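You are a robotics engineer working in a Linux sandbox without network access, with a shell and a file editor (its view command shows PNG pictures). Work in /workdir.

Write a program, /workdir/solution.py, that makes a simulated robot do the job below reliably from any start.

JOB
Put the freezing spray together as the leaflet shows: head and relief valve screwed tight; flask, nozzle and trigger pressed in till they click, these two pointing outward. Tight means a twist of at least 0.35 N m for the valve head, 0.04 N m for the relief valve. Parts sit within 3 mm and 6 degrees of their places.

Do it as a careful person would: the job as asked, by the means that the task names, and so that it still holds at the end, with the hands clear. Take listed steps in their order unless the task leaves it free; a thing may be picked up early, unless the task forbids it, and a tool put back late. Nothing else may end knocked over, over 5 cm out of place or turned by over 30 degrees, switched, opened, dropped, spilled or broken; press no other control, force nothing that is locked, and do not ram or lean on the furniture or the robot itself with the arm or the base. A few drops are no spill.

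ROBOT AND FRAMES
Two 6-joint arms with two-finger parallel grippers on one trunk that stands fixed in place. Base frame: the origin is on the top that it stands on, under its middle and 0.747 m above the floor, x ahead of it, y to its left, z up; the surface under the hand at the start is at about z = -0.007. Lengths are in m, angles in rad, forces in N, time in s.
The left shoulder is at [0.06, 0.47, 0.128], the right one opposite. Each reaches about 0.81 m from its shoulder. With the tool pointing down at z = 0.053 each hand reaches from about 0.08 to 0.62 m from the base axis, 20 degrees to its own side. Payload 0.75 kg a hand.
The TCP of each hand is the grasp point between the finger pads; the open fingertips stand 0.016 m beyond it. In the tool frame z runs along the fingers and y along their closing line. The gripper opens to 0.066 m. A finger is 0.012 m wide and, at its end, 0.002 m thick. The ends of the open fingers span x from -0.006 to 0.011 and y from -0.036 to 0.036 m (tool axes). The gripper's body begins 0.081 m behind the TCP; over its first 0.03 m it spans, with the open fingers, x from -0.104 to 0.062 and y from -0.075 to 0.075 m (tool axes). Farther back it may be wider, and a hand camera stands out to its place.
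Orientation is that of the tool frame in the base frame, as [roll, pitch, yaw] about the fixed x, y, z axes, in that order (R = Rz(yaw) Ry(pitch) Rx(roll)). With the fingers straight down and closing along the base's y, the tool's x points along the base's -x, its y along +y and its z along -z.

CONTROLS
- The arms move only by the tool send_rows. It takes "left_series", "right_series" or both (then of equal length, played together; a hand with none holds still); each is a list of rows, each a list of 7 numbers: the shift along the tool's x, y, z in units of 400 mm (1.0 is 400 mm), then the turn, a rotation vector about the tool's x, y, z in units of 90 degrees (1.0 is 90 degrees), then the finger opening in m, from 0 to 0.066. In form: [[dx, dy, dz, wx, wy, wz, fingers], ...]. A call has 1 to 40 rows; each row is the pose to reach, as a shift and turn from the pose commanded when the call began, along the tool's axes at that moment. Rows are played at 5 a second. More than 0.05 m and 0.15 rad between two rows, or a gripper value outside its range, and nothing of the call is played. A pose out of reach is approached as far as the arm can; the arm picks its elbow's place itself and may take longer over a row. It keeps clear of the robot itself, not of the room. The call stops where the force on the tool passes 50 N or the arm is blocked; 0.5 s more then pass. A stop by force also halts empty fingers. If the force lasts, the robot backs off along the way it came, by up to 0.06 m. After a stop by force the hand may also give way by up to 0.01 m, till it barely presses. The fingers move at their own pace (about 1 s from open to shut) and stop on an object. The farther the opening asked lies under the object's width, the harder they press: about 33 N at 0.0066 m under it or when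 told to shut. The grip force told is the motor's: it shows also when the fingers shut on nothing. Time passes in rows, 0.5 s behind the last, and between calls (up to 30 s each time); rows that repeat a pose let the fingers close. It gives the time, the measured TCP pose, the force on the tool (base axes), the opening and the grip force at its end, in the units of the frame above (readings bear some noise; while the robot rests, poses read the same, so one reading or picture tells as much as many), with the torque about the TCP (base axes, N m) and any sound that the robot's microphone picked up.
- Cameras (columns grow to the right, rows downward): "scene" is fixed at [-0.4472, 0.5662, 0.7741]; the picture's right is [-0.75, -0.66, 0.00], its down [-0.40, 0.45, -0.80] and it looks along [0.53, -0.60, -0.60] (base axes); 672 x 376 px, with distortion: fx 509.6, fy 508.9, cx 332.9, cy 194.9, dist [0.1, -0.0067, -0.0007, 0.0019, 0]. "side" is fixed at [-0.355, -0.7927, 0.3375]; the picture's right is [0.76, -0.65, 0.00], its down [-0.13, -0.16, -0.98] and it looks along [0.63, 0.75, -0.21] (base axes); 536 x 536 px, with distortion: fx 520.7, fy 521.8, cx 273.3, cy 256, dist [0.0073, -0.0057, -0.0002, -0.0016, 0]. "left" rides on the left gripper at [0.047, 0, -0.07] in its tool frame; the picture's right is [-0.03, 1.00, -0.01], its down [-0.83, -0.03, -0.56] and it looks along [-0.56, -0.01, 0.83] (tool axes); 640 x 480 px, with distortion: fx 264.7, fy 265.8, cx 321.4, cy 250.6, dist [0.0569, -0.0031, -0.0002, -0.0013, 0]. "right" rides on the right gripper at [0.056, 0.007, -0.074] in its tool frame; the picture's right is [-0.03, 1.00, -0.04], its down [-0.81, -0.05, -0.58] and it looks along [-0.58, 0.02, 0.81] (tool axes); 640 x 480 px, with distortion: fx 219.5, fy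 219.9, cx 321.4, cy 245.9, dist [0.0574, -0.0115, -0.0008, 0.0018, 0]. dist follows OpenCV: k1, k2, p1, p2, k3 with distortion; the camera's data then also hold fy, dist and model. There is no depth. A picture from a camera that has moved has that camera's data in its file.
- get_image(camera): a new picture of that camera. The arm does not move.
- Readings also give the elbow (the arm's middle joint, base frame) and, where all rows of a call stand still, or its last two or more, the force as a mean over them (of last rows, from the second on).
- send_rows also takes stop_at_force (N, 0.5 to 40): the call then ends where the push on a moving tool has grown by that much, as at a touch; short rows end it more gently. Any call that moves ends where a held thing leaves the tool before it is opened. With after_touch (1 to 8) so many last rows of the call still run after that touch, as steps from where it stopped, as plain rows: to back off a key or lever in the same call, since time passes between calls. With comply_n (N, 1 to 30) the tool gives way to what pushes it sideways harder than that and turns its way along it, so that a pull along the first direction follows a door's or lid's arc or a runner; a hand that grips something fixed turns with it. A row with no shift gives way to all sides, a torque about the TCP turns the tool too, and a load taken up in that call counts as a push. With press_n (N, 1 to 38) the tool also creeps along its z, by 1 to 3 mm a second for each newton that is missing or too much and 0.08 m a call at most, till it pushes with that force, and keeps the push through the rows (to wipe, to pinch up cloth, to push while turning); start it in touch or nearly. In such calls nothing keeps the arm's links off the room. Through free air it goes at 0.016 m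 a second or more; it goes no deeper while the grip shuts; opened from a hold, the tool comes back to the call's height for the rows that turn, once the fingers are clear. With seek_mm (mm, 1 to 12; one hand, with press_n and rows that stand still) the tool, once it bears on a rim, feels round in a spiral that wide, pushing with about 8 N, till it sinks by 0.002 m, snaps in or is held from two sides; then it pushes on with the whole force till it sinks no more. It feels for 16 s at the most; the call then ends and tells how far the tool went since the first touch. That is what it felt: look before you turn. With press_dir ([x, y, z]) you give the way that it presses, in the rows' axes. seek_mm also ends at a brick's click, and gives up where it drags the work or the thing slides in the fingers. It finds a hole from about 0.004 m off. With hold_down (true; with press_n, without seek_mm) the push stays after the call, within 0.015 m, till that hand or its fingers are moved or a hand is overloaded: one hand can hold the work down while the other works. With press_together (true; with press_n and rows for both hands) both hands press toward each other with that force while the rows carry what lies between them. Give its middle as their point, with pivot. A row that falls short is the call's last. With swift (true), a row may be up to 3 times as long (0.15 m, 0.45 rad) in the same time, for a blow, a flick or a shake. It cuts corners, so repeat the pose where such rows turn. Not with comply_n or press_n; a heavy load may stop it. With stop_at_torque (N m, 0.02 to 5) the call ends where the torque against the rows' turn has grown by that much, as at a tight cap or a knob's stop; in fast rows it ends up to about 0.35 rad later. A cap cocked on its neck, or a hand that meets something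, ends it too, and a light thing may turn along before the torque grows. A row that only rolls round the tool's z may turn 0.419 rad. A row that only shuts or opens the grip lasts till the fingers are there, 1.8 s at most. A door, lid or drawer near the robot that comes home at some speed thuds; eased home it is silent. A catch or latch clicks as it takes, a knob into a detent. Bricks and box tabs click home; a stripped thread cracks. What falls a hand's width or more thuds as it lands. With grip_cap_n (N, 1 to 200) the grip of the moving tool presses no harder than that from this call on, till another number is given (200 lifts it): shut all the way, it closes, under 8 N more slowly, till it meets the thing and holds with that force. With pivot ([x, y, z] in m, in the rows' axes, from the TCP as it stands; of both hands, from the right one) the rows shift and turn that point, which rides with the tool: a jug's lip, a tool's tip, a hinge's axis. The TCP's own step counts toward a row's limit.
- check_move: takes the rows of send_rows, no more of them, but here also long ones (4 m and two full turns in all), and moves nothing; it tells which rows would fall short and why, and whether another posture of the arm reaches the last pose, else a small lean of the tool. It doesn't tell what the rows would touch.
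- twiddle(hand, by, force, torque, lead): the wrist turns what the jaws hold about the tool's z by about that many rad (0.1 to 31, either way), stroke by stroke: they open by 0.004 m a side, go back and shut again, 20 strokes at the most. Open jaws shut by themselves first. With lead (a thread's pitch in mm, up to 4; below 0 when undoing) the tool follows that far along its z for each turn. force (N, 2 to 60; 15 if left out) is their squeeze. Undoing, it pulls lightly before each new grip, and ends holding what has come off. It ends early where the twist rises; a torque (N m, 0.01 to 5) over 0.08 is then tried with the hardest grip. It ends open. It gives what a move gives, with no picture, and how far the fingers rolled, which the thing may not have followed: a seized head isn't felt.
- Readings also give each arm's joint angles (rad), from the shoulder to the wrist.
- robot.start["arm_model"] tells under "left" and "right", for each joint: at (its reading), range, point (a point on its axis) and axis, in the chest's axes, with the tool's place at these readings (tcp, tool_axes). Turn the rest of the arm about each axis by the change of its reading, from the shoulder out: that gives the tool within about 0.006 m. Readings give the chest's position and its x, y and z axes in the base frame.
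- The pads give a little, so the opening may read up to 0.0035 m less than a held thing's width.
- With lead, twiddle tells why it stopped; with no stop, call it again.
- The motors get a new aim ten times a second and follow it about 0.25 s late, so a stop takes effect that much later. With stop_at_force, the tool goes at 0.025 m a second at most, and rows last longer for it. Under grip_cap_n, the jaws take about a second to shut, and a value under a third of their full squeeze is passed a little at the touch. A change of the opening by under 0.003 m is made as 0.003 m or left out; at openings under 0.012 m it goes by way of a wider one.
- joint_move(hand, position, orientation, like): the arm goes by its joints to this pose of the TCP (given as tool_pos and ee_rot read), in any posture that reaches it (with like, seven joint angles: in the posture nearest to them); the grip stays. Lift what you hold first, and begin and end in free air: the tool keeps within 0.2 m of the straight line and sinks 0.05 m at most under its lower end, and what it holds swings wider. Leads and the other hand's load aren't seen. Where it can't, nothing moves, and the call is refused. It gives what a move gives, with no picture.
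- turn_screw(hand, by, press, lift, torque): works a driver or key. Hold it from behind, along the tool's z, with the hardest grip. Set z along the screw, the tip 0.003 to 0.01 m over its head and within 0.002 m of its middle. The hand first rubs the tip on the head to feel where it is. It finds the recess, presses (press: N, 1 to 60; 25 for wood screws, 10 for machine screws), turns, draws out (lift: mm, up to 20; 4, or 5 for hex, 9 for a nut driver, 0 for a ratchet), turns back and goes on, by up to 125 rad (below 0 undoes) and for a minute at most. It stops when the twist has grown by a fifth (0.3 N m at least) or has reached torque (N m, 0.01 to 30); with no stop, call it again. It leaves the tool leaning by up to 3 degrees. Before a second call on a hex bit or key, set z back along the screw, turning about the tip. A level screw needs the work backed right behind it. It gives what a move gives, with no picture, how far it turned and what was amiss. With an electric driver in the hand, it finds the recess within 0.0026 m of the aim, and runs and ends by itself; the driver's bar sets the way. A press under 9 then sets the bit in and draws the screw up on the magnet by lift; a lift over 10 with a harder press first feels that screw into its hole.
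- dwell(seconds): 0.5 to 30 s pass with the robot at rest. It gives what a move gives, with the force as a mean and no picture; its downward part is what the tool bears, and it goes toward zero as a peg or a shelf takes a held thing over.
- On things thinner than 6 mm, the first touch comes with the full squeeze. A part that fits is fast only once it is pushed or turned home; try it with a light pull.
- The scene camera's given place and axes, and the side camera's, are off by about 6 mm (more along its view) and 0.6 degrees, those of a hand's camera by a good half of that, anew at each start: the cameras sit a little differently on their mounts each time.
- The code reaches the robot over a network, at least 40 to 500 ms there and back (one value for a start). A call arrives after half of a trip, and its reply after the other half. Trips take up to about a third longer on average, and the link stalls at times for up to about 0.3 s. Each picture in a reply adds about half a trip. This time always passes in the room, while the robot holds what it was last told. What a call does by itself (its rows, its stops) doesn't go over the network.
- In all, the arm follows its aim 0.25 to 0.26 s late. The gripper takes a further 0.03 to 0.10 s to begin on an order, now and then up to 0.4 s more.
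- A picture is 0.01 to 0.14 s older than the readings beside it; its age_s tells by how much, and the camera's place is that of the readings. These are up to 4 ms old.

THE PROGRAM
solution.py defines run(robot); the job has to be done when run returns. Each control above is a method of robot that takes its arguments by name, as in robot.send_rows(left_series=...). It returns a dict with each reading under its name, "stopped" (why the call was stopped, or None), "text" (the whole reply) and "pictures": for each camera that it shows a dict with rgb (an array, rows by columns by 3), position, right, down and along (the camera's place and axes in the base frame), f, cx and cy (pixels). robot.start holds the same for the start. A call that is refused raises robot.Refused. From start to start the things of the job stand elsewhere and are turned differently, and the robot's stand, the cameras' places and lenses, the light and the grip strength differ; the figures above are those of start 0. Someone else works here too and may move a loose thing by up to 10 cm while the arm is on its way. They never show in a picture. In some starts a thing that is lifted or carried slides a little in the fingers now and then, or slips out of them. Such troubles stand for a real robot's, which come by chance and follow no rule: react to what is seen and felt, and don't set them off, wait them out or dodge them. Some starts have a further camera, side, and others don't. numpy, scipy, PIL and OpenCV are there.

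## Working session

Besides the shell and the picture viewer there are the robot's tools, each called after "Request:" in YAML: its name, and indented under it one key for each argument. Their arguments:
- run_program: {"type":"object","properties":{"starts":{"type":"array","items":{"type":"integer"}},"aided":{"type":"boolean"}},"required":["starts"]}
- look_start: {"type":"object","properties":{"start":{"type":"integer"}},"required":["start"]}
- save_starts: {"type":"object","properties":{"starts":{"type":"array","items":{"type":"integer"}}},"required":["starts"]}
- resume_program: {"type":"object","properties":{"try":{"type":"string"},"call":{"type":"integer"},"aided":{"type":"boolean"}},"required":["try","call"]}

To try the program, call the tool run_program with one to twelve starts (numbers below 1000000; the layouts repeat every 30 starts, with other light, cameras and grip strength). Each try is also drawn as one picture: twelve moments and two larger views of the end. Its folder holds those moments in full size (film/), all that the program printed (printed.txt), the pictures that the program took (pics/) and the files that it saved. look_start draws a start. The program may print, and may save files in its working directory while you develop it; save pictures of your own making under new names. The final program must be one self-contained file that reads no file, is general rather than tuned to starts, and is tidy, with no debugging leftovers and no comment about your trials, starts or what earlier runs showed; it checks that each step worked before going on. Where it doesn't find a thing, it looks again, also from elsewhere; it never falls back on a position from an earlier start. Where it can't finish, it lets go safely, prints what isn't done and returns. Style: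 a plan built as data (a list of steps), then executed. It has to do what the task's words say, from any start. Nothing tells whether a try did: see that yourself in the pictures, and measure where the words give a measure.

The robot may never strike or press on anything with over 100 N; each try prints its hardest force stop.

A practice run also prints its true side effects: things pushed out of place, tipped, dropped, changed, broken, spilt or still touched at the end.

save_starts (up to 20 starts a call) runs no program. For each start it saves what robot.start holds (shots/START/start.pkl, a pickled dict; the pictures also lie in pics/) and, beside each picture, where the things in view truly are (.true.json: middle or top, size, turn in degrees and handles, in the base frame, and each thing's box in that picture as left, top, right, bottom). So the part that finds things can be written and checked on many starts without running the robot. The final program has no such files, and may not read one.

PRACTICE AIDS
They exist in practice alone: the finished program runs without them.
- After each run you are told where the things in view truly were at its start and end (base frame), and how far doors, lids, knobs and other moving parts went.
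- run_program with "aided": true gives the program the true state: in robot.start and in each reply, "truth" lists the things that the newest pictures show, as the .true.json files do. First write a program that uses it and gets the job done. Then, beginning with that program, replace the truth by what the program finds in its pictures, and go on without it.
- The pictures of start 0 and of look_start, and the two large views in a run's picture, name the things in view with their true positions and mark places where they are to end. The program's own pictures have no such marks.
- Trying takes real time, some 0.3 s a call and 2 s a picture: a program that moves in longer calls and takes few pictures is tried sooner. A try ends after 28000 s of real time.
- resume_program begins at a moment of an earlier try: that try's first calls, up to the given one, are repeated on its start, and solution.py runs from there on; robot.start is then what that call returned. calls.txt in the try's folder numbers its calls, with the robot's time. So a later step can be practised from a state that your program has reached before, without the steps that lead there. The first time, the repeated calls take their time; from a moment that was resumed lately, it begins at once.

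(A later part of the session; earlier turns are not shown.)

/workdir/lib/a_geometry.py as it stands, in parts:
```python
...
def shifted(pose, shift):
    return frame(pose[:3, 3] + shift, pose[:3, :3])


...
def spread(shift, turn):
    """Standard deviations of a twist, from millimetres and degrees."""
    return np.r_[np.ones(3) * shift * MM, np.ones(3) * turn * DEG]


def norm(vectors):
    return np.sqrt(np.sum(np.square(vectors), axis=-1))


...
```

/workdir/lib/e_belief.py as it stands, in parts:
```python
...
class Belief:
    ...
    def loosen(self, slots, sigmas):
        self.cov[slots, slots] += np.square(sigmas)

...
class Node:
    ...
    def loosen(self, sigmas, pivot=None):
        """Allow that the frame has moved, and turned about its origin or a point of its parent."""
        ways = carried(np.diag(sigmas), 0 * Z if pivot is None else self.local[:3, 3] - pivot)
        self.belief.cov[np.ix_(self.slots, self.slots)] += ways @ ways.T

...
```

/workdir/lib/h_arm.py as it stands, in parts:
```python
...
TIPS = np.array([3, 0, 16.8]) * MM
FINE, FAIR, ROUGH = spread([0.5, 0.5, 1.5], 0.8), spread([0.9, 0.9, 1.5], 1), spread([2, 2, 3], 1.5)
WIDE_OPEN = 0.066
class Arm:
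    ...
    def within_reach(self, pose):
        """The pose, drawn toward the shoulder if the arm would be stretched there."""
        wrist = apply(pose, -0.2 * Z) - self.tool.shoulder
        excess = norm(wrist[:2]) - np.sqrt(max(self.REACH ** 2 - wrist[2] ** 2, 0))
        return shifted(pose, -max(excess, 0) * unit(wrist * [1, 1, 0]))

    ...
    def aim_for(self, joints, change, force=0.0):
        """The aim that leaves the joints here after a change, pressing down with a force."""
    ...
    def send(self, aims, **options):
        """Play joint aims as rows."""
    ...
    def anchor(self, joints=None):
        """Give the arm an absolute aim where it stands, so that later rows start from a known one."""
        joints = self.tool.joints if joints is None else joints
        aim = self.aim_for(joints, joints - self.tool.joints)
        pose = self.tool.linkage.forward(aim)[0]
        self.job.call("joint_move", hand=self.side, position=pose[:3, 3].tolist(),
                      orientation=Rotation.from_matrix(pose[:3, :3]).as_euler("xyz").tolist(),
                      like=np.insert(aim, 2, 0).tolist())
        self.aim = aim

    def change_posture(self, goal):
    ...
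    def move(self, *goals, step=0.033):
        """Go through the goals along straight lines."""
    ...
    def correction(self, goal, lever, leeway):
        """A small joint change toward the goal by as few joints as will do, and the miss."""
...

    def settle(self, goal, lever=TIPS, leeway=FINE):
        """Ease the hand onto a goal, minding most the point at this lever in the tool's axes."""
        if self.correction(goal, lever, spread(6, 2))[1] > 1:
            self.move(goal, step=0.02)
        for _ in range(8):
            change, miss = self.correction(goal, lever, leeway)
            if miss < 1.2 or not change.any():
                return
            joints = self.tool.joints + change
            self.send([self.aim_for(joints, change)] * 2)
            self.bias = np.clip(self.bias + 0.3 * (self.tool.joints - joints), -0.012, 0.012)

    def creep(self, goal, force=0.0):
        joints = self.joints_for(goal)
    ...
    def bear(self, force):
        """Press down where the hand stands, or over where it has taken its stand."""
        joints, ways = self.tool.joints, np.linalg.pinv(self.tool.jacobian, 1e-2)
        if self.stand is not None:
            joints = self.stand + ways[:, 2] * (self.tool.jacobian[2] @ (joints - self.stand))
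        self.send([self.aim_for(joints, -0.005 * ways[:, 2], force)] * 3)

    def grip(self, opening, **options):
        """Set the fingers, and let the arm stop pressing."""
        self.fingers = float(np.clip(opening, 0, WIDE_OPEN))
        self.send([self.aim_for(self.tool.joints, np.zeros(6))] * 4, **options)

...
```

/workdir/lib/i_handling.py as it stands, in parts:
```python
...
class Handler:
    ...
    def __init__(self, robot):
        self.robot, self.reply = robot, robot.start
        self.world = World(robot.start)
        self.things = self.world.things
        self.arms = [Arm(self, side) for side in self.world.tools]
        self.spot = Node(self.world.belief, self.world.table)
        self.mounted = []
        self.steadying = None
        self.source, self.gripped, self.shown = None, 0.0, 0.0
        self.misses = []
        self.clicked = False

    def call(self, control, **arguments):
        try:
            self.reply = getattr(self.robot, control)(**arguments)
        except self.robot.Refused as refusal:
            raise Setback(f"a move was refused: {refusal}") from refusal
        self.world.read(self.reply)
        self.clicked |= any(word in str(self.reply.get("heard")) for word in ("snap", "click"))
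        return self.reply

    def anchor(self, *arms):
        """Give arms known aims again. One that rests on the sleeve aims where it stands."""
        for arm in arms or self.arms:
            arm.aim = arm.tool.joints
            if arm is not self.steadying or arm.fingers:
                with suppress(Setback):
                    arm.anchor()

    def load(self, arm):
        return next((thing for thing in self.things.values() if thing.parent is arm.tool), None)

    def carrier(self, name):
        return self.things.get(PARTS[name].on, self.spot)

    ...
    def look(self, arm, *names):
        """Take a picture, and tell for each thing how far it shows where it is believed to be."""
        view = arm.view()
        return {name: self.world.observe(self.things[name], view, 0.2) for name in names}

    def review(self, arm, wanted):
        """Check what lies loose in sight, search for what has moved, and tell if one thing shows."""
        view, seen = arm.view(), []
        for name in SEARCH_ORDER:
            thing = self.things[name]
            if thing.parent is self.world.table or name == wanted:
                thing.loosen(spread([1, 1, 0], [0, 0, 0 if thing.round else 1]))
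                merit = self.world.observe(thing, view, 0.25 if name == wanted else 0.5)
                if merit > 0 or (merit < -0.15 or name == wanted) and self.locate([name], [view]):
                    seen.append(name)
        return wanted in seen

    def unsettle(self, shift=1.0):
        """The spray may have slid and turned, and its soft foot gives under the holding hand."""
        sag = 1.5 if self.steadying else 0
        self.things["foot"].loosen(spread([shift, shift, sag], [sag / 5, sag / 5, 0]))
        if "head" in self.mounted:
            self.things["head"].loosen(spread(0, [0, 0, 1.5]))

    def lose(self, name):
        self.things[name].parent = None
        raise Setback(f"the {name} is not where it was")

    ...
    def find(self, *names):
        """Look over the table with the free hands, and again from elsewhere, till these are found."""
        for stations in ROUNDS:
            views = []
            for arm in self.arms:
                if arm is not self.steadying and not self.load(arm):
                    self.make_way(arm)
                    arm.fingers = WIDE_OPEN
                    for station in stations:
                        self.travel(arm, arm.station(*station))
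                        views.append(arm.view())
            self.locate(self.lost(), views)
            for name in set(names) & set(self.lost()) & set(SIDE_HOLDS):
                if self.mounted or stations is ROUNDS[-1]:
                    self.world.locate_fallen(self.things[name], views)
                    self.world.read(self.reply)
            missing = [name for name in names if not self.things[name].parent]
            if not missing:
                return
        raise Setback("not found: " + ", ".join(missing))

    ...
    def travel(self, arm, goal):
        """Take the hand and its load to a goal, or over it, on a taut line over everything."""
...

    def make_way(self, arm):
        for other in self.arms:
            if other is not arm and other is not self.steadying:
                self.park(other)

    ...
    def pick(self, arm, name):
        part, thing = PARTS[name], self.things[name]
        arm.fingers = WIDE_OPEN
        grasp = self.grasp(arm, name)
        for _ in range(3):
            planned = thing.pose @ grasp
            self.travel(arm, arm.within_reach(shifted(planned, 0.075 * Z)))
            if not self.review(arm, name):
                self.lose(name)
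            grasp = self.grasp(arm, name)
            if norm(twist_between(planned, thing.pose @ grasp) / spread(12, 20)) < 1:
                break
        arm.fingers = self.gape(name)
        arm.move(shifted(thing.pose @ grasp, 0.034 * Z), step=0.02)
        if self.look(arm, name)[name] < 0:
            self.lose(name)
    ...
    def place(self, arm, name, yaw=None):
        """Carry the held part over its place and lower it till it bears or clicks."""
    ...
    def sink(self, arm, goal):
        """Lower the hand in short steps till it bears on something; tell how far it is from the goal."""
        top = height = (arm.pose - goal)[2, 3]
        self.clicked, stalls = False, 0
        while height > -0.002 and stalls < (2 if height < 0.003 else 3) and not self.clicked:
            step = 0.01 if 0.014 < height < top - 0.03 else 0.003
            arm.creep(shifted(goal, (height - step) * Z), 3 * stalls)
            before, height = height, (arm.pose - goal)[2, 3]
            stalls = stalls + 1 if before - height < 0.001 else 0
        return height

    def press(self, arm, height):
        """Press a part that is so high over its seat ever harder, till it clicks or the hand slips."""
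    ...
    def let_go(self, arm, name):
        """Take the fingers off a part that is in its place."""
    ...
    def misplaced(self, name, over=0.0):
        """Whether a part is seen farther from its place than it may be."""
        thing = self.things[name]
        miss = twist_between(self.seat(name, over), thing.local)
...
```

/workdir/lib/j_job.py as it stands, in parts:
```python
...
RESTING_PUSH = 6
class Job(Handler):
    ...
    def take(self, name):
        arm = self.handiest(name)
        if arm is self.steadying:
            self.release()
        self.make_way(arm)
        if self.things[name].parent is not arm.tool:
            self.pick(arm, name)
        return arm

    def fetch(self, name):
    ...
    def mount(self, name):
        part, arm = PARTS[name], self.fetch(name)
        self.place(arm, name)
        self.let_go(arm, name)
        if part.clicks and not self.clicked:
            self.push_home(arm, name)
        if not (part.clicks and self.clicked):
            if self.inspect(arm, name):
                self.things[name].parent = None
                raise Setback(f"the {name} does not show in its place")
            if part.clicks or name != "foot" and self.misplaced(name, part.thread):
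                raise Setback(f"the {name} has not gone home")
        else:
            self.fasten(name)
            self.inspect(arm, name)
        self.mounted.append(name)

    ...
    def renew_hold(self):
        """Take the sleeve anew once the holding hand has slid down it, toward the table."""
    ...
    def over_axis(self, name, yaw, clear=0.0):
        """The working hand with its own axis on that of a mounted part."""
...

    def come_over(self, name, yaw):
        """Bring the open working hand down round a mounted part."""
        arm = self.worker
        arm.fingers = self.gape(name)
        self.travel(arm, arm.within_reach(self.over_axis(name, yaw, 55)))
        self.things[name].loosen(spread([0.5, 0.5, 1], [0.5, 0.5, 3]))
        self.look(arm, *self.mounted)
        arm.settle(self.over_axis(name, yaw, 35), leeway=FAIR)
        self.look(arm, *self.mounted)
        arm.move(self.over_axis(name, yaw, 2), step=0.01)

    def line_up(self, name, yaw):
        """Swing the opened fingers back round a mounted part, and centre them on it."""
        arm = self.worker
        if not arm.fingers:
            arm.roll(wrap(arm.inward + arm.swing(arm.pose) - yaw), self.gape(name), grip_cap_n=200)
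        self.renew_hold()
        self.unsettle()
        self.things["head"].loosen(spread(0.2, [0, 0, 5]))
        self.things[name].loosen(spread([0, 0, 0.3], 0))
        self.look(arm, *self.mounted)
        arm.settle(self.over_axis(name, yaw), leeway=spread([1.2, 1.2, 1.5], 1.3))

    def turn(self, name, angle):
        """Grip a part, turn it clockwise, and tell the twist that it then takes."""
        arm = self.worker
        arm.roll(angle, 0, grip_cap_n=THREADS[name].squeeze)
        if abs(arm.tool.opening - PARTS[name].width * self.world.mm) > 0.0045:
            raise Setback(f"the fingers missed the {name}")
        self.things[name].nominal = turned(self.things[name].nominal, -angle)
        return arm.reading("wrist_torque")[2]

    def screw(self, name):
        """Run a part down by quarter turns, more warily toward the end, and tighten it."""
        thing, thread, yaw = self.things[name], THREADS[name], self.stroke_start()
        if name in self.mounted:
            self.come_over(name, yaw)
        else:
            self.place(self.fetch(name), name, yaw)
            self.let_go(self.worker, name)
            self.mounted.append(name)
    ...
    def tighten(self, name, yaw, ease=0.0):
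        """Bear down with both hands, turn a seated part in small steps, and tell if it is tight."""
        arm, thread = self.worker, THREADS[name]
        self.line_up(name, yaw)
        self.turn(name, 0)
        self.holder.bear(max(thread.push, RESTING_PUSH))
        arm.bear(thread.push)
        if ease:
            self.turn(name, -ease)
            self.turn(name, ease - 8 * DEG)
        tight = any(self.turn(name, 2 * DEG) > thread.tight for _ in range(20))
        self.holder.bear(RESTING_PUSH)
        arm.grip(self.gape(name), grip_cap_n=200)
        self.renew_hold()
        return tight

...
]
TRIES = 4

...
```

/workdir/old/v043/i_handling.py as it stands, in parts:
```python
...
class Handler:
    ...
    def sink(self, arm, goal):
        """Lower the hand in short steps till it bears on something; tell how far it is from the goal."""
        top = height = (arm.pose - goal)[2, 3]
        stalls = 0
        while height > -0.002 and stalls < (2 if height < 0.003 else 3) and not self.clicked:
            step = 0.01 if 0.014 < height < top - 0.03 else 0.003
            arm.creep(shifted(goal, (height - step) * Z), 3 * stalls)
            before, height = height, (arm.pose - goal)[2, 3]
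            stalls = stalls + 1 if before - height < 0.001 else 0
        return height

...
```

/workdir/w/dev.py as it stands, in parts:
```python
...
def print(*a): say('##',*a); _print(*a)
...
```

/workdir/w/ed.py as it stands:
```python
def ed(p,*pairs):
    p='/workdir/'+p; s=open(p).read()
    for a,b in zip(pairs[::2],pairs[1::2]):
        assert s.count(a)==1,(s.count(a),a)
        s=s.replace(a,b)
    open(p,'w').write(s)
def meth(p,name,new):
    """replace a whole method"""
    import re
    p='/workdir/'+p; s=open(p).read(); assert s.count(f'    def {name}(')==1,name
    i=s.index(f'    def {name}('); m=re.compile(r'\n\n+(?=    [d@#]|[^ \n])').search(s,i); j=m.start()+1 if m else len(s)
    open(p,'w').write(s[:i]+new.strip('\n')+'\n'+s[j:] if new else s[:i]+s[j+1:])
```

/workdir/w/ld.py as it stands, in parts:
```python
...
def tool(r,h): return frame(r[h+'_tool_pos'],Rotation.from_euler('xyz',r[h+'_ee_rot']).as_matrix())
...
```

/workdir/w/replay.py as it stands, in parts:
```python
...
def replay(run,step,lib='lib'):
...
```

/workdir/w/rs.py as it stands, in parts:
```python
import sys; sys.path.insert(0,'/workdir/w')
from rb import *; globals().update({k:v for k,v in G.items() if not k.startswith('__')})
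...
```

```bash
cd /workdir && cat > /tmp/e1.py <<'EOF'
import sys; sys.path.insert(0,'/workdir/w')
from ed import *
ed('lib/i_handling.py',
'''        self.clicked = False

    def call''','''        self.clicked = self.popped = False

    def call''',
'''        self.clicked |= any(word in str(self.reply.get("heard")) for word in ("snap", "click"))
        return self.reply
''','''        self.listen(str(self.reply.get("heard")))
        return self.reply

    def listen(self, heard):
        """Once the flask has popped out of the foot, the next click is that of the flask."""
        for sound in re.findall("pop|snap|click", heard):
            self.clicked |= sound != "pop" and not self.popped
            self.popped = sound == "pop"
''',
'''        arm.fingers = WIDE_OPEN
        grasp = self.grasp(arm, name)
''','''        arm.fingers, self.clicked = WIDE_OPEN, False
        grasp = self.grasp(arm, name)
''',
'''        self.clicked, stalls = False, 0
''','''        stalls = 0
''')
ed('lib/j_job.py',
'''        if self.things[name].parent is not arm.tool:
            self.pick(arm, name)
        return arm
''','''        thing = self.things[name]
        in_foot = name == "flask" and thing.parent is self.carrier(name) and not self.misplaced(name, 2)
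        if thing.parent is not arm.tool and not in_foot:
            self.pick(arm, name)
        return arm
''',
'''        self.place(arm, name)
        self.let_go(arm, name)
        if part.clicks and not self.clicked:
''','''        if self.load(arm):
            self.place(arm, name)
            self.let_go(arm, name)
        if part.clicks and not self.clicked:
''',
'''        self.renew_hold()
        self.unsettle()
        self.things["head"].loosen(spread(0.2, [0, 0, 5]))
        self.things[name].loosen(spread([0, 0, 0.3], 0))
        self.look(arm, *self.mounted)
        arm.settle(self.over_axis(name, yaw), leeway=spread([1.2, 1.2, 1.5], 1.3))
''','''        self.renew_hold()
        if self.popped:
            self.catch_flask(yaw)
        self.unsettle()
        self.things["head"].loosen(spread(0.2, [0, 0, 5]))
        self.things[name].loosen(spread([0, 0, 0.3], 0))
        if self.look(arm, *self.mounted)[name] < -0.1 and self.strokes[name] < 6:
            self.mounted.remove(name)
            self.strokes[name] = 0
            self.lose(name)
        arm.settle(self.over_axis(name, yaw), leeway=spread([1.2, 1.2, 1.5], 1.3))

    def catch_flask(self, yaw):
        """The holding hand's push may pop the foot off the flask; press it in again by the head."""
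        arm, start = self.worker, self.worker.pose
        arm.grip(WIDE_OPEN)
        arm.settle(self.over_axis("head", yaw), leeway=FAIR)
        arm.grip(0, grip_cap_n=200)
        self.clicked = self.popped = False
        self.press(arm, 0.005)
        self.popped |= not self.clicked
        arm.grip(WIDE_OPEN)
        arm.move(start, step=0.01)
''',
'''        self.holder.bear(max(thread.push, RESTING_PUSH))
        arm.bear(thread.push)
''','''        arm.bear(thread.push)
        self.holder.bear(max(thread.push, RESTING_PUSH))
''',
'''        self.renew_hold()
        return tight
''','''        self.renew_hold()
        return tight and not self.popped
''',
'TRIES = 4','TRIES = 6')
meth('lib/h_arm.py','settle','''
    def settle(self, goal, lever=TIPS, leeway=FINE):
        """Ease the hand onto a goal, minding most the point at this lever in the tool's axes."""
        if self.correction(goal, lever, spread(6, 2))[1] > 1:
            self.move(goal, step=0.02)
        for enough in np.maximum(np.linspace(0.6, 2.5, 14), 1.2):
            change, miss = self.correction(goal, lever, leeway)
            if miss < enough or not change.any():
                return
            joints = self.tool.joints + change
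            self.send([self.aim_for(joints, change)] * 2)
            self.bias = np.clip(self.bias + 0.3 * (self.tool.joints - joints), -0.012, 0.012)
''')
EOF
python /tmp/e1.py; head -22 lib/a_geometry.py; grep -n "mount trigger" runs/092_start239/log.txt | head -3; awk '/== 15 mount trigger/{c++} c==1' runs/092_start239/log.txt | grep -v "^    fit" | head -50 | cut -c1-190
```

```text
from contextlib import suppress
from dataclasses import dataclass, replace
from functools import cached_property, lru_cache
from itertools import accumulate, product

import cv2
import numpy as np
from scipy.spatial import ConvexHull
from scipy.spatial.transform import Rotation
from scipy.special import ndtri
from scipy.stats import qmc

MM = 0.001
DEG = np.pi / 180
X, Y, Z = np.eye(3)


# ---------------------------------------------------------------- geometry

def rot(vector):
    return cv2.Rodrigues(np.asarray(vector, float))[0]

2343:== 15 mount trigger call 1337 real 7641 k 0.985
2519:== 15 mount trigger call 1456 real 7956 k 0.985
2678:== 15 mount trigger call 1568 real 8517 k 0.985
== 15 mount trigger call 1337 real 7641 k 0.985
  1338 t1867.3  {right: 29} [ 168.7 -244.9  142.1] F [4.6, 14.3, 3.6] T [-0.32, 0.16, -0.01] op66.0 g0.2
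  1340 t1869.4  {right: 4} [ 170.3 -245.1  101.5] F [-0.4, 3.2, 7.6] T [-0.31, 0.2, -0.06] op29.1 g0.0
  1342 t1870.8  {right: 2} [ 170.1 -246.1   96.2] F [0.6, 1.2, 8.0] T [-0.29, 0.21, -0.02] op29.1 g0.0
  1343 t1871.8  {right: 2} [ 169.8 -246.1   96.1] F [2.4, 2.5, -2.7] T [0.22, -0.08, 0.06] op29.1 g0.0
  1344 t1872.8  {right: 2} [ 170.  -245.7   96.1] F [4.4, 8.7, 1.9] T [-0.33, 0.13, -0.02] op29.1 g0.1
  1345 t1873.8  {right: 2} [ 170.3 -245.8   96.1] F [2.5, 7.5, -2.0] T [0.03, -0.04, -0.03] op29.1 g0.1
  1346 t1874.8  {right: 2} [ 170.3 -245.8   96.1] F [5.3, 6.3, -2.6] T [0.03, 0.0, 0.01] op29.1 g0.1
  1347 t1875.8  {right: 2} [ 170.3 -245.8   96.1] F [2.7, 7.7, -2.4] T [0.0, 0.0, 0.03] op29.1 g0.0
  1348 t1876.8  {right: 2} [ 170.3 -245.8   96.1] F [3.1, 7.2, -2.7] T [0.02, -0.06, -0.02] op29.1 g0.0
  1349 t1877.8  {right: 2} [ 170.4 -245.9   97.2] F [5.8, 9.3, -1.8] T [0.17, 0.06, -0.05] op29.1 g0.0
  1350 t1879.4  {right: 5} [ 170.6 -244.5   73.7] F [0.5, 0.7, 7.9] T [-0.23, 0.13, 0.02] op29.1 g0.0
  1352 t1880.9  {right: 3} [ 169.7 -246.2   71.5] F [4.9, 11.7, 2.0] T [-0.31, 0.16, 0.0] op29.1 g0.1
  1353 t1881.9  {right: 2} [ 169.7 -246.2   71.5] F [1.5, 2.7, -1.8] T [-0.02, 0.03, 0.0] op29.1 g0.0
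  1354 t1882.9  {right: 2} [ 169.7 -246.2   71.5] F [1.5, 1.3, -3.2] T [-0.09, -0.01, -0.01] op29.1 g0.0
  1355 t1883.9  {right: 2} [ 169.7 -246.2   71.5] F [3.2, 5.9, -2.7] T [0.0, -0.01, -0.03] op29.1 g0.1
  1356 t1884.9  {right: 2} [ 169.7 -246.2   71.5] F [3.7, 6.1, -2.1] T [-0.01, 0.0, -0.02] op29.1 g0.1
  1357 t1885.9  {right: 2} [ 169.5 -246.2   71.5] F [0.5, 4.7, -4.3] T [0.23, -0.19, 0.0] op29.1 g0.0
  1358 t1886.9  {right: 2} [ 170.8 -246.7   71.3] F [1.4, -0.4, -3.3] T [0.27, -0.02, -0.03] op29.1 g0.1
  1359 t1887.9  {right: 2} [ 170.8 -246.7   71.3] F [1.3, -0.8, -3.1] T [0.25, -0.02, 0.02] op29.1 g0.1
  1360 t1888.9  {right: 2} [ 170.8 -246.7   71.3] F [0.9, -1.0, -3.2] T [0.27, -0.06, -0.03] op29.1 g0.1
  1361 t1890.3  {right: 4} [ 171.8 -244.5   71.5] F [-1.9, -1.0, 5.7] T [-0.47, 0.24, -0.02] op12.7 g32.9
  1363 t1892.9  {right: 6} [ 174.7 -244.4   92.9] F [-2.2, 0.4, -11.7] T [0.28, -0.26, 0.05] op12.7 g33.4
in hand trigger swing 5 [ 4.1  1.2 -2.2] [ 1.  -0.8] op -0.9
  1365 t1897.8  {right: 20} [189.6 -67.4 194.1] F [-5.1, -18.4, -8.1] T [0.29, -0.15, 0.02] op12.7 g32.9
  1367 t1901.9  {right: 11} [155.8 -13.6 213.5] F [-3.5, -23.0, -11.0] T [0.35, 0.03, 0.02] op12.7 g33.6
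  1369 t1904.1  {right: 4} [156.1 -11.7 189.6] F [-0.8, 4.3, 7.2] T [-0.34, -0.05, -0.08] op12.7 g33.1
  1370 t1905.1  {right: 2} [155.8 -13.1 187.3] F [-2.3, -16.6, -5.7] T [0.34, -0.07, -0.02] op12.7 g33.1
  1371 t1906.1  {right: 2} [155.6 -12.4 186.5] F [-0.3, -5.1, 0.4] T [-0.36, -0.06, -0.03] op12.7 g33.3
  1373 t1908.0  {right: 3} [155.6 -10.9 184.4] F [4.6, 17.4, 16.6] T [-0.37, 0.19, -0.02] op12.7 g33.1
  1374 t1909.1  {right: 2} [155.3 -11.7 184.4] F [-0.6, -8.3, 2.8] T [0.38, -0.02, 0.02] op12.7 g33.4
  1375 t1910.1  {right: 2} [155.3 -11.7 184.4] F [0.6, -3.8, 4.9] T [0.06, 0.09, 0.02] op12.7 g32.6
  1376 t1911.1  {right: 2} [155.4 -12.4 184.5] F [-0.9, -13.8, 0.0] T [0.4, 0.0, 0.06] op12.7 g33.0
  1377 t1912.1  {right: 2} [155.2 -12.2 184.5] F [1.1, 1.7, 9.5] T [-0.31, 0.14, 0.02] op12.7 g32.8
  1378 t1913.1  {right: 2} [155.2 -12.  184.5] F [-0.4, -2.7, 7.7] T [-0.3, 0.07, 0.0] op12.7 g33.3
  1379 t1914.1  {right: 2} [155.1 -12.4 184.5] F [-2.6, -14.0, 1.6] T [0.34, -0.07, 0.04] op12.7 g32.8
  1380 t1915.1  {right: 2} [155.1 -12.4 184.5] F [-3.3, -17.5, 0.7] T [0.35, -0.13, -0.03] op12.7 g32.5
  1381 t1916.1  {right: 2} [155.1 -12.4 184.5] F [-4.0, -18.7, 1.0] T [0.34, -0.14, 0.01] op12.7 g32.9
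  1382 t1917.1  {right: 2} [155.2 -12.1 184.5] F [-0.7, -5.2, 8.9] T [-0.31, 0.04, 0.03] op12.7 g32.9
  1383 t1918.1  {right: 2} [155.3 -10.9 184.3] F [-0.4, -3.2, 12.4] T [0.19, -0.12, 0.04] op12.7 g33.7
  1384 t1919.1  {right: 2} [155.7 -10.8 184.2] F [3.6, 15.3, 25.3] T [-0.42, -0.06, -0.01] op12.7 g32.9
sink left 17.5 False
  1385 t1920.1  {right: 2} [155.6 -10.8 186.6] F [-0.7, -5.9, -1.2] T [-0.34, -0.02, 0.02] op12.7 g33.1
  1387 t1922.1  {right: 2} [154.3 -12.8 186.5] F [-0.6, -7.7, -2.4] T [0.29, -0.08, -0.02] op12.7 g32.4
  1388 t1923.1  {right: 2} [154.3 -12.8 186.5] F [-0.4, -2.4, 0.8] T [0.22, -0.06, -0.01] op12.7 g32.5
  1389 t1924.1  {right: 2} [154.7 -12.6 186.5] F [3.7, 8.6, 7.6] T [-0.32, 0.17, -0.01] op12.7 g33.5
  1390 t1925.1  {right: 2} [154.7 -12.6 186.5] F [1.9, 10.0, 7.6] T [-0.31, 0.19, 0.01] op12.7 g33.5
  1391 t1926.2  {right: 2} [154.7 -12.6 186.5] F [2.9, 10.3, 7.0] T [-0.33, 0.19, 0.04] op12.7 g32.7
  1392 t1927.2  {right: 2} [154.7 -12.6 186.5] F [2.6, 8.8, 7.5] T [-0.29, 0.2, 0.0] op12.7 g33.3
  1393 t1928.2  {right: 2} [154.7 -12.6 186.5] F [1.5, 9.6, 7.8] T [-0.32, 0.2, 0.02] op12.7 g32.7
```

```bash
cd /workdir && cat w/replay.py; cat > /tmp/st.py <<'EOF'
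import glob,re,numpy as np
for p in sorted(glob.glob('runs/092*/log.txt')):
    prev={}; n=stuck=0; runs=[]; c=0; tot=0
    for l in open(p):
        m=re.match(r'  (\d+) t\S+  \{(\w+): (\d+)\} \[(.*?)\]',l)
        if re.match(r'  \d+ t',l): tot+=1
        if not m: continue
        x=np.array(m[4].split(),float)
        if m[3]=='2':
            n+=1
            if m[2] in prev and np.linalg.norm(x-prev[m[2]])<.25: stuck+=1; c+=1
            else:
                if c: runs.append(c)
                c=0
        prev[m[2]]=x
    print(p[5:17],tot,n,stuck,np.bincount(runs))
EOF
python /tmp/st.py
```

```text
# replay(run, step, lib): job restored at a checkpoint with a robot that gives the logged replies
import glob,pickle,sys,os
def replay(run,step,lib='lib'):
    os.makedirs('/tmp/rp',exist_ok=True); os.chdir('/tmp/rp'); [os.remove(f) for f in glob.glob('*.pkl')]
    G={'__name__':'builtins'}
    for f in sorted(glob.glob(f'/workdir/{lib}/*.py'))+['/workdir/w/dev.py']: exec(compile(open(f).read(),f,'exec'),G)
    d='/workdir/runs/'+run; L=pickle.load(open(d+'/log.pkl','rb')); cv2=G['cv2']
    F={c:sorted(glob.glob(f'{d}/pics/*_{c}.png'),key=lambda f:int(os.path.basename(f).split('_')[0])) for c in('left','right','scene','side')}
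    for r in L:
        for c,p in r.get('pictures',{}).items(): p['file']=F[c].pop(0) if F[c] else None
    class R:
        Refused=KeyError; start=L[0]; i=pickle.load(open(f'{d}/ck_{step}.pkl','rb'))['call']
        def __getattr__(s,name):
            def f(**kw):
                if name=='joint_move'!=L[s.i+1]['call']: raise KeyError('refused')
                s.i+=1; r=L[s.i]; assert r['call']==name,(s.i,name,r['call'])
                return dict(r,pictures={c:dict(p,rgb=cv2.imread(p['file'])[...,::-1]) for c,p in r['pictures'].items()}) if name=='get_image' else r
            return f
    r=R(); return G,G['restore'](G['Spy'](r),run,step),r,L
092_start212 196 53 10 [0 3 0 2]
092_start213 555 223 35 [ 0 12  7  0  1  1]
092_start214 528 206 31 [ 0 12  3  3  1]
092_start216 547 218 22 [ 0 11  3  0  0  1]
092_start219 592 207 22 [0 8 5 0 1]
092_start229 527 197 21 [0 8 3 1 1]
092_start234 1477 360 42 [ 0 23  6  1  1]
092_start238 627 288 40 [ 0 22  6  2]
092_start239 1542 688 164 [ 0 48 18  6  4  4  2  2]
```

```bash
cd /workdir && export OMP_NUM_THREADS=1 OPENBLAS_NUM_THREADS=1; cat > /tmp/st2.py <<'EOF'
import sys; sys.path.insert(0,'/workdir/w')
from replay import *; import numpy as np
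G,j,r,L=replay('092_start239',15,'old/v092')
A=G['Arm']; send=A.send; cor=A.correction; last=[None]
def c(s,*a): last[0]=cor(s,*a); return last[0]
def sd(s,aims,**k):
    q=s.tool.joints; send(s,aims,**k)
    if len(aims)==2: print(r.i,'miss%.1f'%last[0][1],'want',last[0][0]*1e3,'got',(s.tool.joints-q)*1e3,'q-aim',(s.tool.joints-aims[-1])*1e3,'bias',s.bias*1e3)
    if r.i>1382: sys.exit()
A.send=sd; A.correction=c
j.mount('trigger')
EOF
python /tmp/st2.py 2>&1 | sed 's/  */ /g' | cut -c1-200
```

```text
1342 miss5.3 want [ 4.4 -0. 12.2 -2.7 0. 6.4] got [ 0. 7. 12. 0. -17. 0.] q-aim [-17.3 20.8 -4.9 0.8 -29. -16.5] bias [-10.5 5.1 -2.6 -3.9 -12. -8.1]
1343 miss3.9 want [ 3.7 -7.8 -0. 0. 16.5 4.2] got [ 0. 0. 0. 0. -2. 0.] q-aim [-17.9 35.8 1.3 -3.1 -33.3 -16.3] bias [-11.8 7.2 -2.7 -3.1 -12. -10. ]
1344 miss3.8 want [ 4.4 -8. 0. -2.5 16.2 6.1] got [ 0. 0. 0. 0. -2. 0.] q-aim [-18.8 38.4 1.3 1.5 -33. -19.4] bias [-12. 9.5 -2.7 -3.1 -12. -11.3]
1345 miss4.3 want [ 5.3 -8. -0. -3.7 18.4 7.5] got [ 0. 0. 0. 0. 0. -1.] q-aim [-19.7 40.8 1.3 3.4 -33.2 -22.5] bias [-12. 11.9 -2.7 -2.3 -12. -12. ]
1346 miss4.4 want [ 5.8 -8. 0. -2.7 18.6 8.6] got [0. 0. 0. 0. 0. 0.] q-aim [-20.2 40.9 1.3 3.6 -33.4 -22.6] bias [-12. 12. -2.7 -1.2 -12. -12. ]
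1347 miss4.4 want [ 5.8 -8. 0. -2.7 18.6 8.6] got [0. 0. 0. 0. 0. 0.] q-aim [-20.2 40.9 1.3 4.4 -33.4 -22.6] bias [-12. 12. -2.7 -0.4 -12. -12. ]
1348 miss4.4 want [ 5.8 -8. 0. -2.7 18.6 8.6] got [0. 0. 0. 0. 0. 0.] q-aim [-20.2 40.9 1.3 5.2 -33.4 -22.6] bias [-12. 12. -2.7 0.5 -12. -12. ]
1349 miss4.4 want [ 5.8 -8. 0. -2.7 18.6 8.6] got [ 3. -5. 0. -7. 0. 7.] q-aim [-17.2 35.9 1.3 -1. -33.4 -15.6] bias [-12. 12. -2.7 1.3 -12. -12. ]
1353 miss4.7 want [ 0. -3.8 -0. 2.6 17.6 0. ] got [ 0. -1. 0. 0. 0. 0.] q-aim [-12. 35.6 1.3 -4.6 -32.4 -12. ] bias [-12. 12. -2.7 0. -12. -12. ]
1354 miss4.7 want [ 0. -3.8 -0. 2.6 17.6 0. ] got [0. 0. 0. 0. 0. 0.] q-aim [-12. 36.6 1.3 -5.3 -32.4 -12. ] bias [-12. 12. -2.7 -0.8 -12. -12. ]
1355 miss4.7 want [ 0. -3.8 -0. 2.6 17.6 0. ] got [0. 1. 0. 0. 0. 0.] q-aim [-12. 37.6 1.3 -6.1 -32.4 -12. ] bias [-12. 12. -2.7 -1.5 -12. -12. ]
1356 miss4.7 want [ 0. -3.8 0. 2.6 17.6 0. ] got [0. 0. 0. 0. 0. 0.] q-aim [-12. 36.6 1.3 -6.9 -32.4 -12. ] bias [-12. 12. -2.7 -2.3 -12. -12. ]
1357 miss4.7 want [ 0. -3.8 0. 2.6 17.6 0. ] got [ -5. 0. 0. 8. 0. -10.] q-aim [-17. 36.6 1.3 0.3 -32.4 -22. ] bias [-12. 12. -2.7 -3.1 -12. -12. ]
1358 miss4.6 want [ 8.2 -3.7 0. -9.8 17.3 16.7] got [ 0. -1. 0. -8. 0. 5.] q-aim [-22.6 35.5 1.3 2.3 -32.1 -25.7] bias [-12. 12. -2.7 -1.5 -12. -12. ]
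1359 miss5.3 want [ 7. -4.5 -0. 0. 18.2 8.2] got [0. 0. 0. 0. 0. 0.] q-aim [-21.4 37.3 1.3 -0.9 -33. -22.2] bias [-12. 12. -2.7 -0.9 -12. -12. ]
1360 miss5.3 want [ 7. -4.5 -0. 0. 18.2 8.2] got [0. 0. 0. 0. 0. 0.] q-aim [-21.4 37.3 1.3 -0.9 -33. -22.2] bias [-12. 12. -2.7 -0.9 -12. -12. ]
1370 miss2.3 want [ 0. 12.5 0. 3.2 8.2 -5.1] got [ 0. 3. 0. 0. 7. -5.] q-aim [-12. 8.6 4.8 -6.1 -16. -9.9] bias [-12. 12. -2.7 -0.9 -12. -12. ]
1371 miss1.3 want [ 0. 7.7 0. 3.3 0. -1.3] got [ 0. 2. 0. 2. -2. 0.] q-aim [-12. 9.5 4.8 -5.2 -14. -8.7] bias [-12. 9.2 -2.7 -1.9 -12. -12. ]
1374 miss5.6 want [ 0. 7.8 -0. 0.9 12.1 0. ] got [ 0. 0. 0. -1. 5. 0.] q-aim [-12. 5.7 4.8 -6.2 -21.9 -11.6] bias [-12. 7.5 -2.7 -2.3 -12. -11.6]
1375 miss4.0 want [0. 7.8 0. 0. 7.9 0. ] got [0. 0. 0. 0. 0. 0.] q-aim [-12. 3.3 4.8 -2.8 -22.7 -11.6] bias [-12. 5.1 -2.7 -2.8 -12. -11.6]
1376 miss4.0 want [0. 7.8 0. 0. 7.9 0. ] got [0. 0. 0. 0. 3. 0.] q-aim [-12. 1. 4.8 -2.8 -19.7 -11.6] bias [-12. 2.8 -2.7 -2.8 -12. -11.6]
1377 miss3.2 want [ 0. 8.1 -0. 1.3 4.8 0. ] got [ 0. 0. 0. 0. -1. 1.] q-aim [-12. -1.6 4.8 -6.2 -20.6 -10.6] bias [-12. 0.4 -2.7 -2.8 -12. -11.6]
1378 miss3.3 want [ 0. 8.2 0. 0. 5.6 -2.4] got [0. 0. 0. 0. 0. 0.] q-aim [-12. -4.1 4.8 -3.2 -20.4 -6.9] bias [-12. -2. -2.7 -3.2 -12. -11.3]
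1379 miss3.6 want [ 0. 8.1 0. 0. 6.6 -2.3] got [2. 0. 0. 0. 1. 0.] q-aim [-10. -6.6 4.8 -3.2 -20.4 -6.2] bias [-12. -4.4 -2.7 -3.2 -12. -10.6]
1380 miss3.0 want [ 0. 8. 0. 0. 4.2 -2.2] got [ 0. 0. -2. 0. 2. -5.] q-aim [-11.4 -8.9 2.8 -3.2 -17. -10.7] bias [-11.4 -6.9 -2.7 -3.2 -12. -9.9]
1381 miss3.0 want [0. 8. 0. 0. 4.3 3.9] got [0. 2. 0. 0. 0. 0.] q-aim [-11.4 -9.3 4.2 -3.2 -19.1 -16.6] bias [-11.4 -9.3 -3.3 -3.2 -12. -10.7]
1382 miss3.0 want [0. 8. 0. 0. 4.3 3.9] got [0. 0. 0. 0. 0. 7.] q-aim [-8.1 -7.5 -8. -7.5 -5.6 -9.5] bias [-11.4 -11.1 -3.3 -3.2 -12. -11.9]
1383 miss3.0 want [0. 8. 0. 0. 4.3 3.9] got [ 0. 0. 0. 0. -7. 0.] q-aim [-10.9 -12.4 -9.9 -6.9 -14.4 -7. ] bias [-11.4 -11.1 -3.3 -3.2 -12. -11.9]
```

```bash
cd /workdir && python - <<'EOF'
import glob,pickle,numpy as np,os
np.set_printoptions(precision=0,suppress=True,linewidth=200)
for p in sorted(glob.glob('runs/092*')):
    for s in(7,11,13,15,18):
        f=f'{p}/ck_{s}.pkl'
        if os.path.exists(f):
            d=pickle.load(open(f,'rb')); w=d['roles']['worker']-1
            print(p[-3:] if s==7 else '',d['call'],d['arms'][w]['bias']*1e3,end=' ')
    print()
EOF
```

```text
213 183 [ 0. -1.  0. -2. -1.  1.]  368 [ 0. -2. -2. -1. -0.  1.]  464 [ 1. -0. -2. -1. -2.  1.]  584 [ 1. -3.  0. -2. -5.  2.]  696 [ 0.  4. -3. -2.  2.  4.] 
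214 157 [0. 0. 0. 0. 0. 0.]  296 [ 0. -1.  0.  0. -1.  1.]  417 [ 0. -0.  2.  0. -2.  1.]  542 [ 0. -5.  6.  1. -6.  1.]  654 [-2. -6. 12. -0. -9. -1.] 
216 203 [ 0. -0.  0. -1. -2.  1.]  360 [-1. -1.  0. -1. -0.  0.]  471 [ 1. -1. -2.  1. -1.  0.]  592 [ 1.  2. -8.  2. -0.  0.]  688 [ 1.  3. -4.  1. -4. -0.] 
219 149 [0. 0. 0. 0. 0. 0.]  282 [ 1. -2. -1. -0.  1.  2.]  519 [ 2. -2.  1.  0. -1.  2.]  626 [ 2. -2. -1.  0. -1.  1.]  727 [ 3. -5.  1. -2.  1.  3.] 
229 168 [ 0.  0.  0. -2.  1.  2.]  299 [-0. -3.  0. -1. -2. -0.]  425 [ 0. -1. -2. -1. -2. -0.]  562 [ 2.  2.  0. -1. -4.  1.]  660 [ 2. -1. -1. -1. -2. -1.] 
234 203 [-1.  2.  0.  0. -1. -2.]  352 [-2. -5.  1.  1.  2. -0.] 
238 182 [-0.  1.  0. -0. -1. -0.]  503 [ 0. -4.  0. -1.  0.  1.]  619 [-12. -12. -10. -12. -12.  -3.] 
239 184 [0. 0. 0. 1. 0. 0.]  355 [ 3. -2. -0. -1.  5. -0.]  1128 [ -8.   3.  -4.  -2. -10. -10.]  1337 [-10.   5.  -3.  -4. -12.  -8.] 
```

```bash
cd /workdir && cat > /tmp/e2.py <<'EOF'
import sys; sys.path.insert(0,'/workdir/w')
from ed import *
ed('lib/a_geometry.py','from contextlib import suppress','import re\nfrom contextlib import suppress')
ed('lib/h_arm.py','''        aim = self.aim_for(joints, joints - self.tool.joints)
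        pose =''','''        aim = self.aim_for(joints, joints - self.tool.joints) + self.bias
        pose =''','''                      like=np.insert(aim, 2, 0).tolist())
        self.aim = aim
''','''                      like=np.insert(aim, 2, 0).tolist())
        self.aim, self.bias = aim, np.zeros(6)
''','np.linspace(0.6, 2.5, 14)','np.linspace(0.2, 2.4, 12)')
ed('lib/i_handling.py','''    def make_way(self, arm):''','''    def arrive(self, arm, goal):
        """Travel to a goal in free air and renew the arm's aim there, for it drifts call by call."""
        self.travel(arm, arm.within_reach(goal))
        with suppress(Setback):
            arm.anchor()

    def make_way(self, arm):''',
'''            self.travel(arm, arm.within_reach(shifted(planned, 0.075 * Z)))
''','''            self.arrive(arm, shifted(planned, 0.075 * Z))
''')
ed('lib/j_job.py','''        self.travel(arm, arm.within_reach(self.over_axis(name, yaw, 55)))
''','''        self.arrive(arm, self.over_axis(name, yaw, 55))
''')
EOF
python /tmp/e2.py; grep -h "in hand \(trigger\|nozzle\)" runs/0[789]*/log.txt | cut -c1-70 | sort | awk '{print}' | sed 's/in hand //; s/  */ /g' | paste - - - ; grep -c "heard: snap" runs/092*/log.txt | paste -s; grep -h "joint_move" runs/092_start213/log.txt | cut -c1-200 | head
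```

```text
nozzle swing -100 [ 0.1 -0.1 -0.3] [-0.9 0.4] op -0.8	nozzle swing -12 [-0.2 -0.1 -0.6] [ 0.3 -0.5] op -0.9	nozzle swing -14 [ 0.3 -0. 0.7] [-0.2 0.2] op -0.7
nozzle swing -14 [ 0.7 -0.1 1. ] [0.3 0.2] op -0.8	nozzle swing -14 [-0.8 -0. 0.2] [ 0.8 -0.7] op -0.8	nozzle swing -16 [ 0.3 -0. 0.8] [-0.6 -0.3] op -0.5
nozzle swing -16 [-0.2 -0.2 -0.6] [0.2 0.1] op -0.8	nozzle swing -17 [ 0.5 0.1 -0.4] [0. 0.5] op -0.7	nozzle swing -19 [35.6 9.8 7.9] [ 1. -57.3] op 1.1
nozzle swing -2 [-37.6 -9. -11.9] [-0.4 57.3] op -1.1	nozzle swing -23 [-0.6 -0.1 -0.2] [0.2 0.4] op -0.7	nozzle swing -3 [-0.8 -0.2 -0.4] [0.4 0.7] op -0.9
nozzle swing -37 [ 0.5 -0.1 -0.7] [0.2 0.1] op -0.8	nozzle swing -5 [ 0.5 0. -0.1] [ 0.9 -0.3] op -0.8	nozzle swing -5 [-33.9 -8.9 8.8] [ 0.1 57.3] op -1.4
nozzle swing -61 [ 0.3 -0.1 1.1] [0.3 0.9] op -0.7	nozzle swing -99 [0.4 0. 0.6] [-0.7 -0.2] op -0.7	nozzle swing 0 [ 0.2 -0.1 0.5] [-0.1 -0.3] op -0.8
nozzle swing 1 [-0.2 0. -0.6] [-0. -0.6] op -0.8	nozzle swing 12 [-0.3 0.1 -0.2] [0.1 0.6] op -0.6	nozzle swing 12 [-0.5 0. 0.4] [0.7 0.4] op -0.6
nozzle swing 14 [-0. -0.1 -0.7] [0.4 0.1] op -0.6	nozzle swing 142 [-3.9 -3.8 3.7] [-6.2 29.2] op -0.9	nozzle swing 144 [-0.8 -3.4 3.1] [-5.9 28.8] op -0.8
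nozzle swing 15 [-36.2 -8.5 -12.9] [-0.2 57.3] op -1.4	nozzle swing 18 [ 0.3 0.1 -0.3] [0.1 0.2] op -0.9	nozzle swing 2 [ 1.1 0. -0.2] [0.6 0.1] op -0.7
nozzle swing 27 [-0.1 0. -0.6] [ 0.3 -0.2] op -0.6	nozzle swing 4 [ 0.6 -0.2 0.6] [0.3 0.3] op -0.8	nozzle swing 41 [ 0.3 0.1 -0.3] [-0.1 -0.4] op -0.7
nozzle swing 5 [ 0. -0.2 -0.1] [0.3 0.2] op -0.7	trigger swing -1 [-0.1 0.1 -0.8] [ 2.1 -0.1] op -0.9	trigger swing -1 [0.7 0.1 0.1] [ 0.3 -0.4] op -0.9
trigger swing -11 [-0.3 -0.2 0.7] [-0.7 -0.1] op -0.9	trigger swing -14 [ 0.4 0.1 -0.4] [1.8 0.5] op -0.7	trigger swing -17 [-0.5 0.1 -1. ] [2.3 0.5] op -0.7
trigger swing -2 [ 0.5 -0. 0.6] [-0.4 -0.7] op -0.8	trigger swing -22 [ 0.7 0. -1.2] [2.3 0.2] op -0.9	trigger swing -30 [ 0.7 0.1 -0.2] [ 1.6 -0.1] op -0.9
trigger swing -34 [-19.1 -23.2 -10. ] [-53.9 12.6] op -7.1	trigger swing -37 [ 1.1 0.2 -1.5] [ 1.9 -0. ] op -0.8	trigger swing -41 [1. 0.1 5.8] [ 1.5 -0.2] op -1.1
trigger swing -42 [0.7 0.1 6.3] [1.9 0.3] op -1.3	trigger swing -5 [-0.2 0.1 -0. ] [1.4 0.6] op -0.8	trigger swing -5 [-0.2 -0.1 6.9] [1.6 0.1] op -1.2
trigger swing -61 [ 1. 0.1 -0.3] [ 1.6 -0.6] op -0.8	trigger swing -81 [0.8 0.4 4.5] [0.4 0.9] op -0.8	trigger swing 0 [ 0.2 -0. -0.9] [ 0.6 -0. ] op -0.8
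trigger swing 1 [0.9 0.1 0.7] [ 7.8 -0. ] op -0.8	trigger swing 11 [ 0.2 -0.2 -0.4] [-0.2 0.1] op -0.9	trigger swing 11 [ 0.6 0.1 -0.4] [1.7 0.2] op -0.6
trigger swing 12 [ 0.4 -0.2 5.7] [0.2 0.3] op -0.8	trigger swing 12 [-2.8 0.1 10.8] [13.3 -0.3] op -1.4	trigger swing 13 [ 0.1 0.1 -1. ] [0.9 0. ] op -0.8
trigger swing 14 [ 1. 0.5 -1.2] [1.4 0.1] op -0.8	trigger swing 17 [ 0.4 -0.3 7.7] [0.2 0.2] op -1.1	trigger swing 17 [-18.9 21.2 -7.9] [-53.8 -12.3] op -6.6
trigger swing 17 [0.2 0.3 5.8] [ 1.4 -0.1] op -0.9	trigger swing 19 [ 0.3 0.2 -0.7] [1.3 0.3] op -0.9	trigger swing 2 [ 0. -0. 5.5] [ 1.1 -0.1] op -1.4
trigger swing 20 [-0.2 0.1 6.2] [4.1 0.1] op -1.2	trigger swing 22 [ 0.1 -0. 6.2] [ 0.3 -0.1] op -0.8	trigger swing 26 [ 0.5 0.1 -0.4] [ 2. -0.3] op -0.7
trigger swing 3 [-0.3 0. 6.9] [ 0.8 -0.4] op -1.2	trigger swing 3 [1.2 0.1 5.3] [ 1.8 -0.3] op -1.3	trigger swing 32 [-0.2 0.1 -0.3] [0.9 0. ] op -0.8
trigger swing 5 [ 0.1 -0.2 0.2] [-0.3 -0.3] op -0.8	trigger swing 5 [ 4.1 1.2 -2.2] [ 1. -0.8] op -0.9	trigger swing 6 [ 0.4 -0.2 7.2] [-3.4 -0.3] op -1.2
trigger swing 7 [0.5 0.1 5.5] [1.3 0.2] op -1.2	trigger swing 8 [0.8 0.1 7.3] [-1.8 -0.4] op -1.2	
runs/092_start212/log.txt:1	runs/092_start213/log.txt:3	runs/092_start214/log.txt:3	runs/092_start216/log.txt:3	runs/092_start219/log.txt:3	runs/092_start229/log.txt:3	runs/092_start234/log.txt:1	runs/092_start238/log.txt:1	runs/092_start239/log.txt:3
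  1 t1.1 joint_movel {} [311.3 170.4 249.3] F [-3.1, 3.3, -4.8] T [-0.3, -0.16, -0.02] op66.0 g0.1
  2 t1.9 joint_mover {} [ 330.4 -127.2  203.8] F [0.8, 0.6, 0.0] T [0.0, 0.01, 0.01] op66.0 g0.1
  202 t273.9 joint_movel {} [178.9 387.8 214. ] F [3.5, -3.5, 6.8] T [-0.19, -0.11, -0.02] op66.0 g0.1
  203 t274.6 joint_mover {} [139.  -85.9  16.3] F [-0.7, -1.1, 0.5] T [0.02, -0.11, 0.11] op38.2 g0.0
  355 t475.4 joint_movel {} [106.4 117.  200.7] F [2.1, -0.7, 10.1] T [0.36, -0.01, -0.04] op65.2 g0.0
  708 t1004.1 joint_movel {} [180.5 389.2 212.8] F [-0.6, -2.8, -9.6] T [-0.19, -0.3, -0.03] op66.0 g0.0
```

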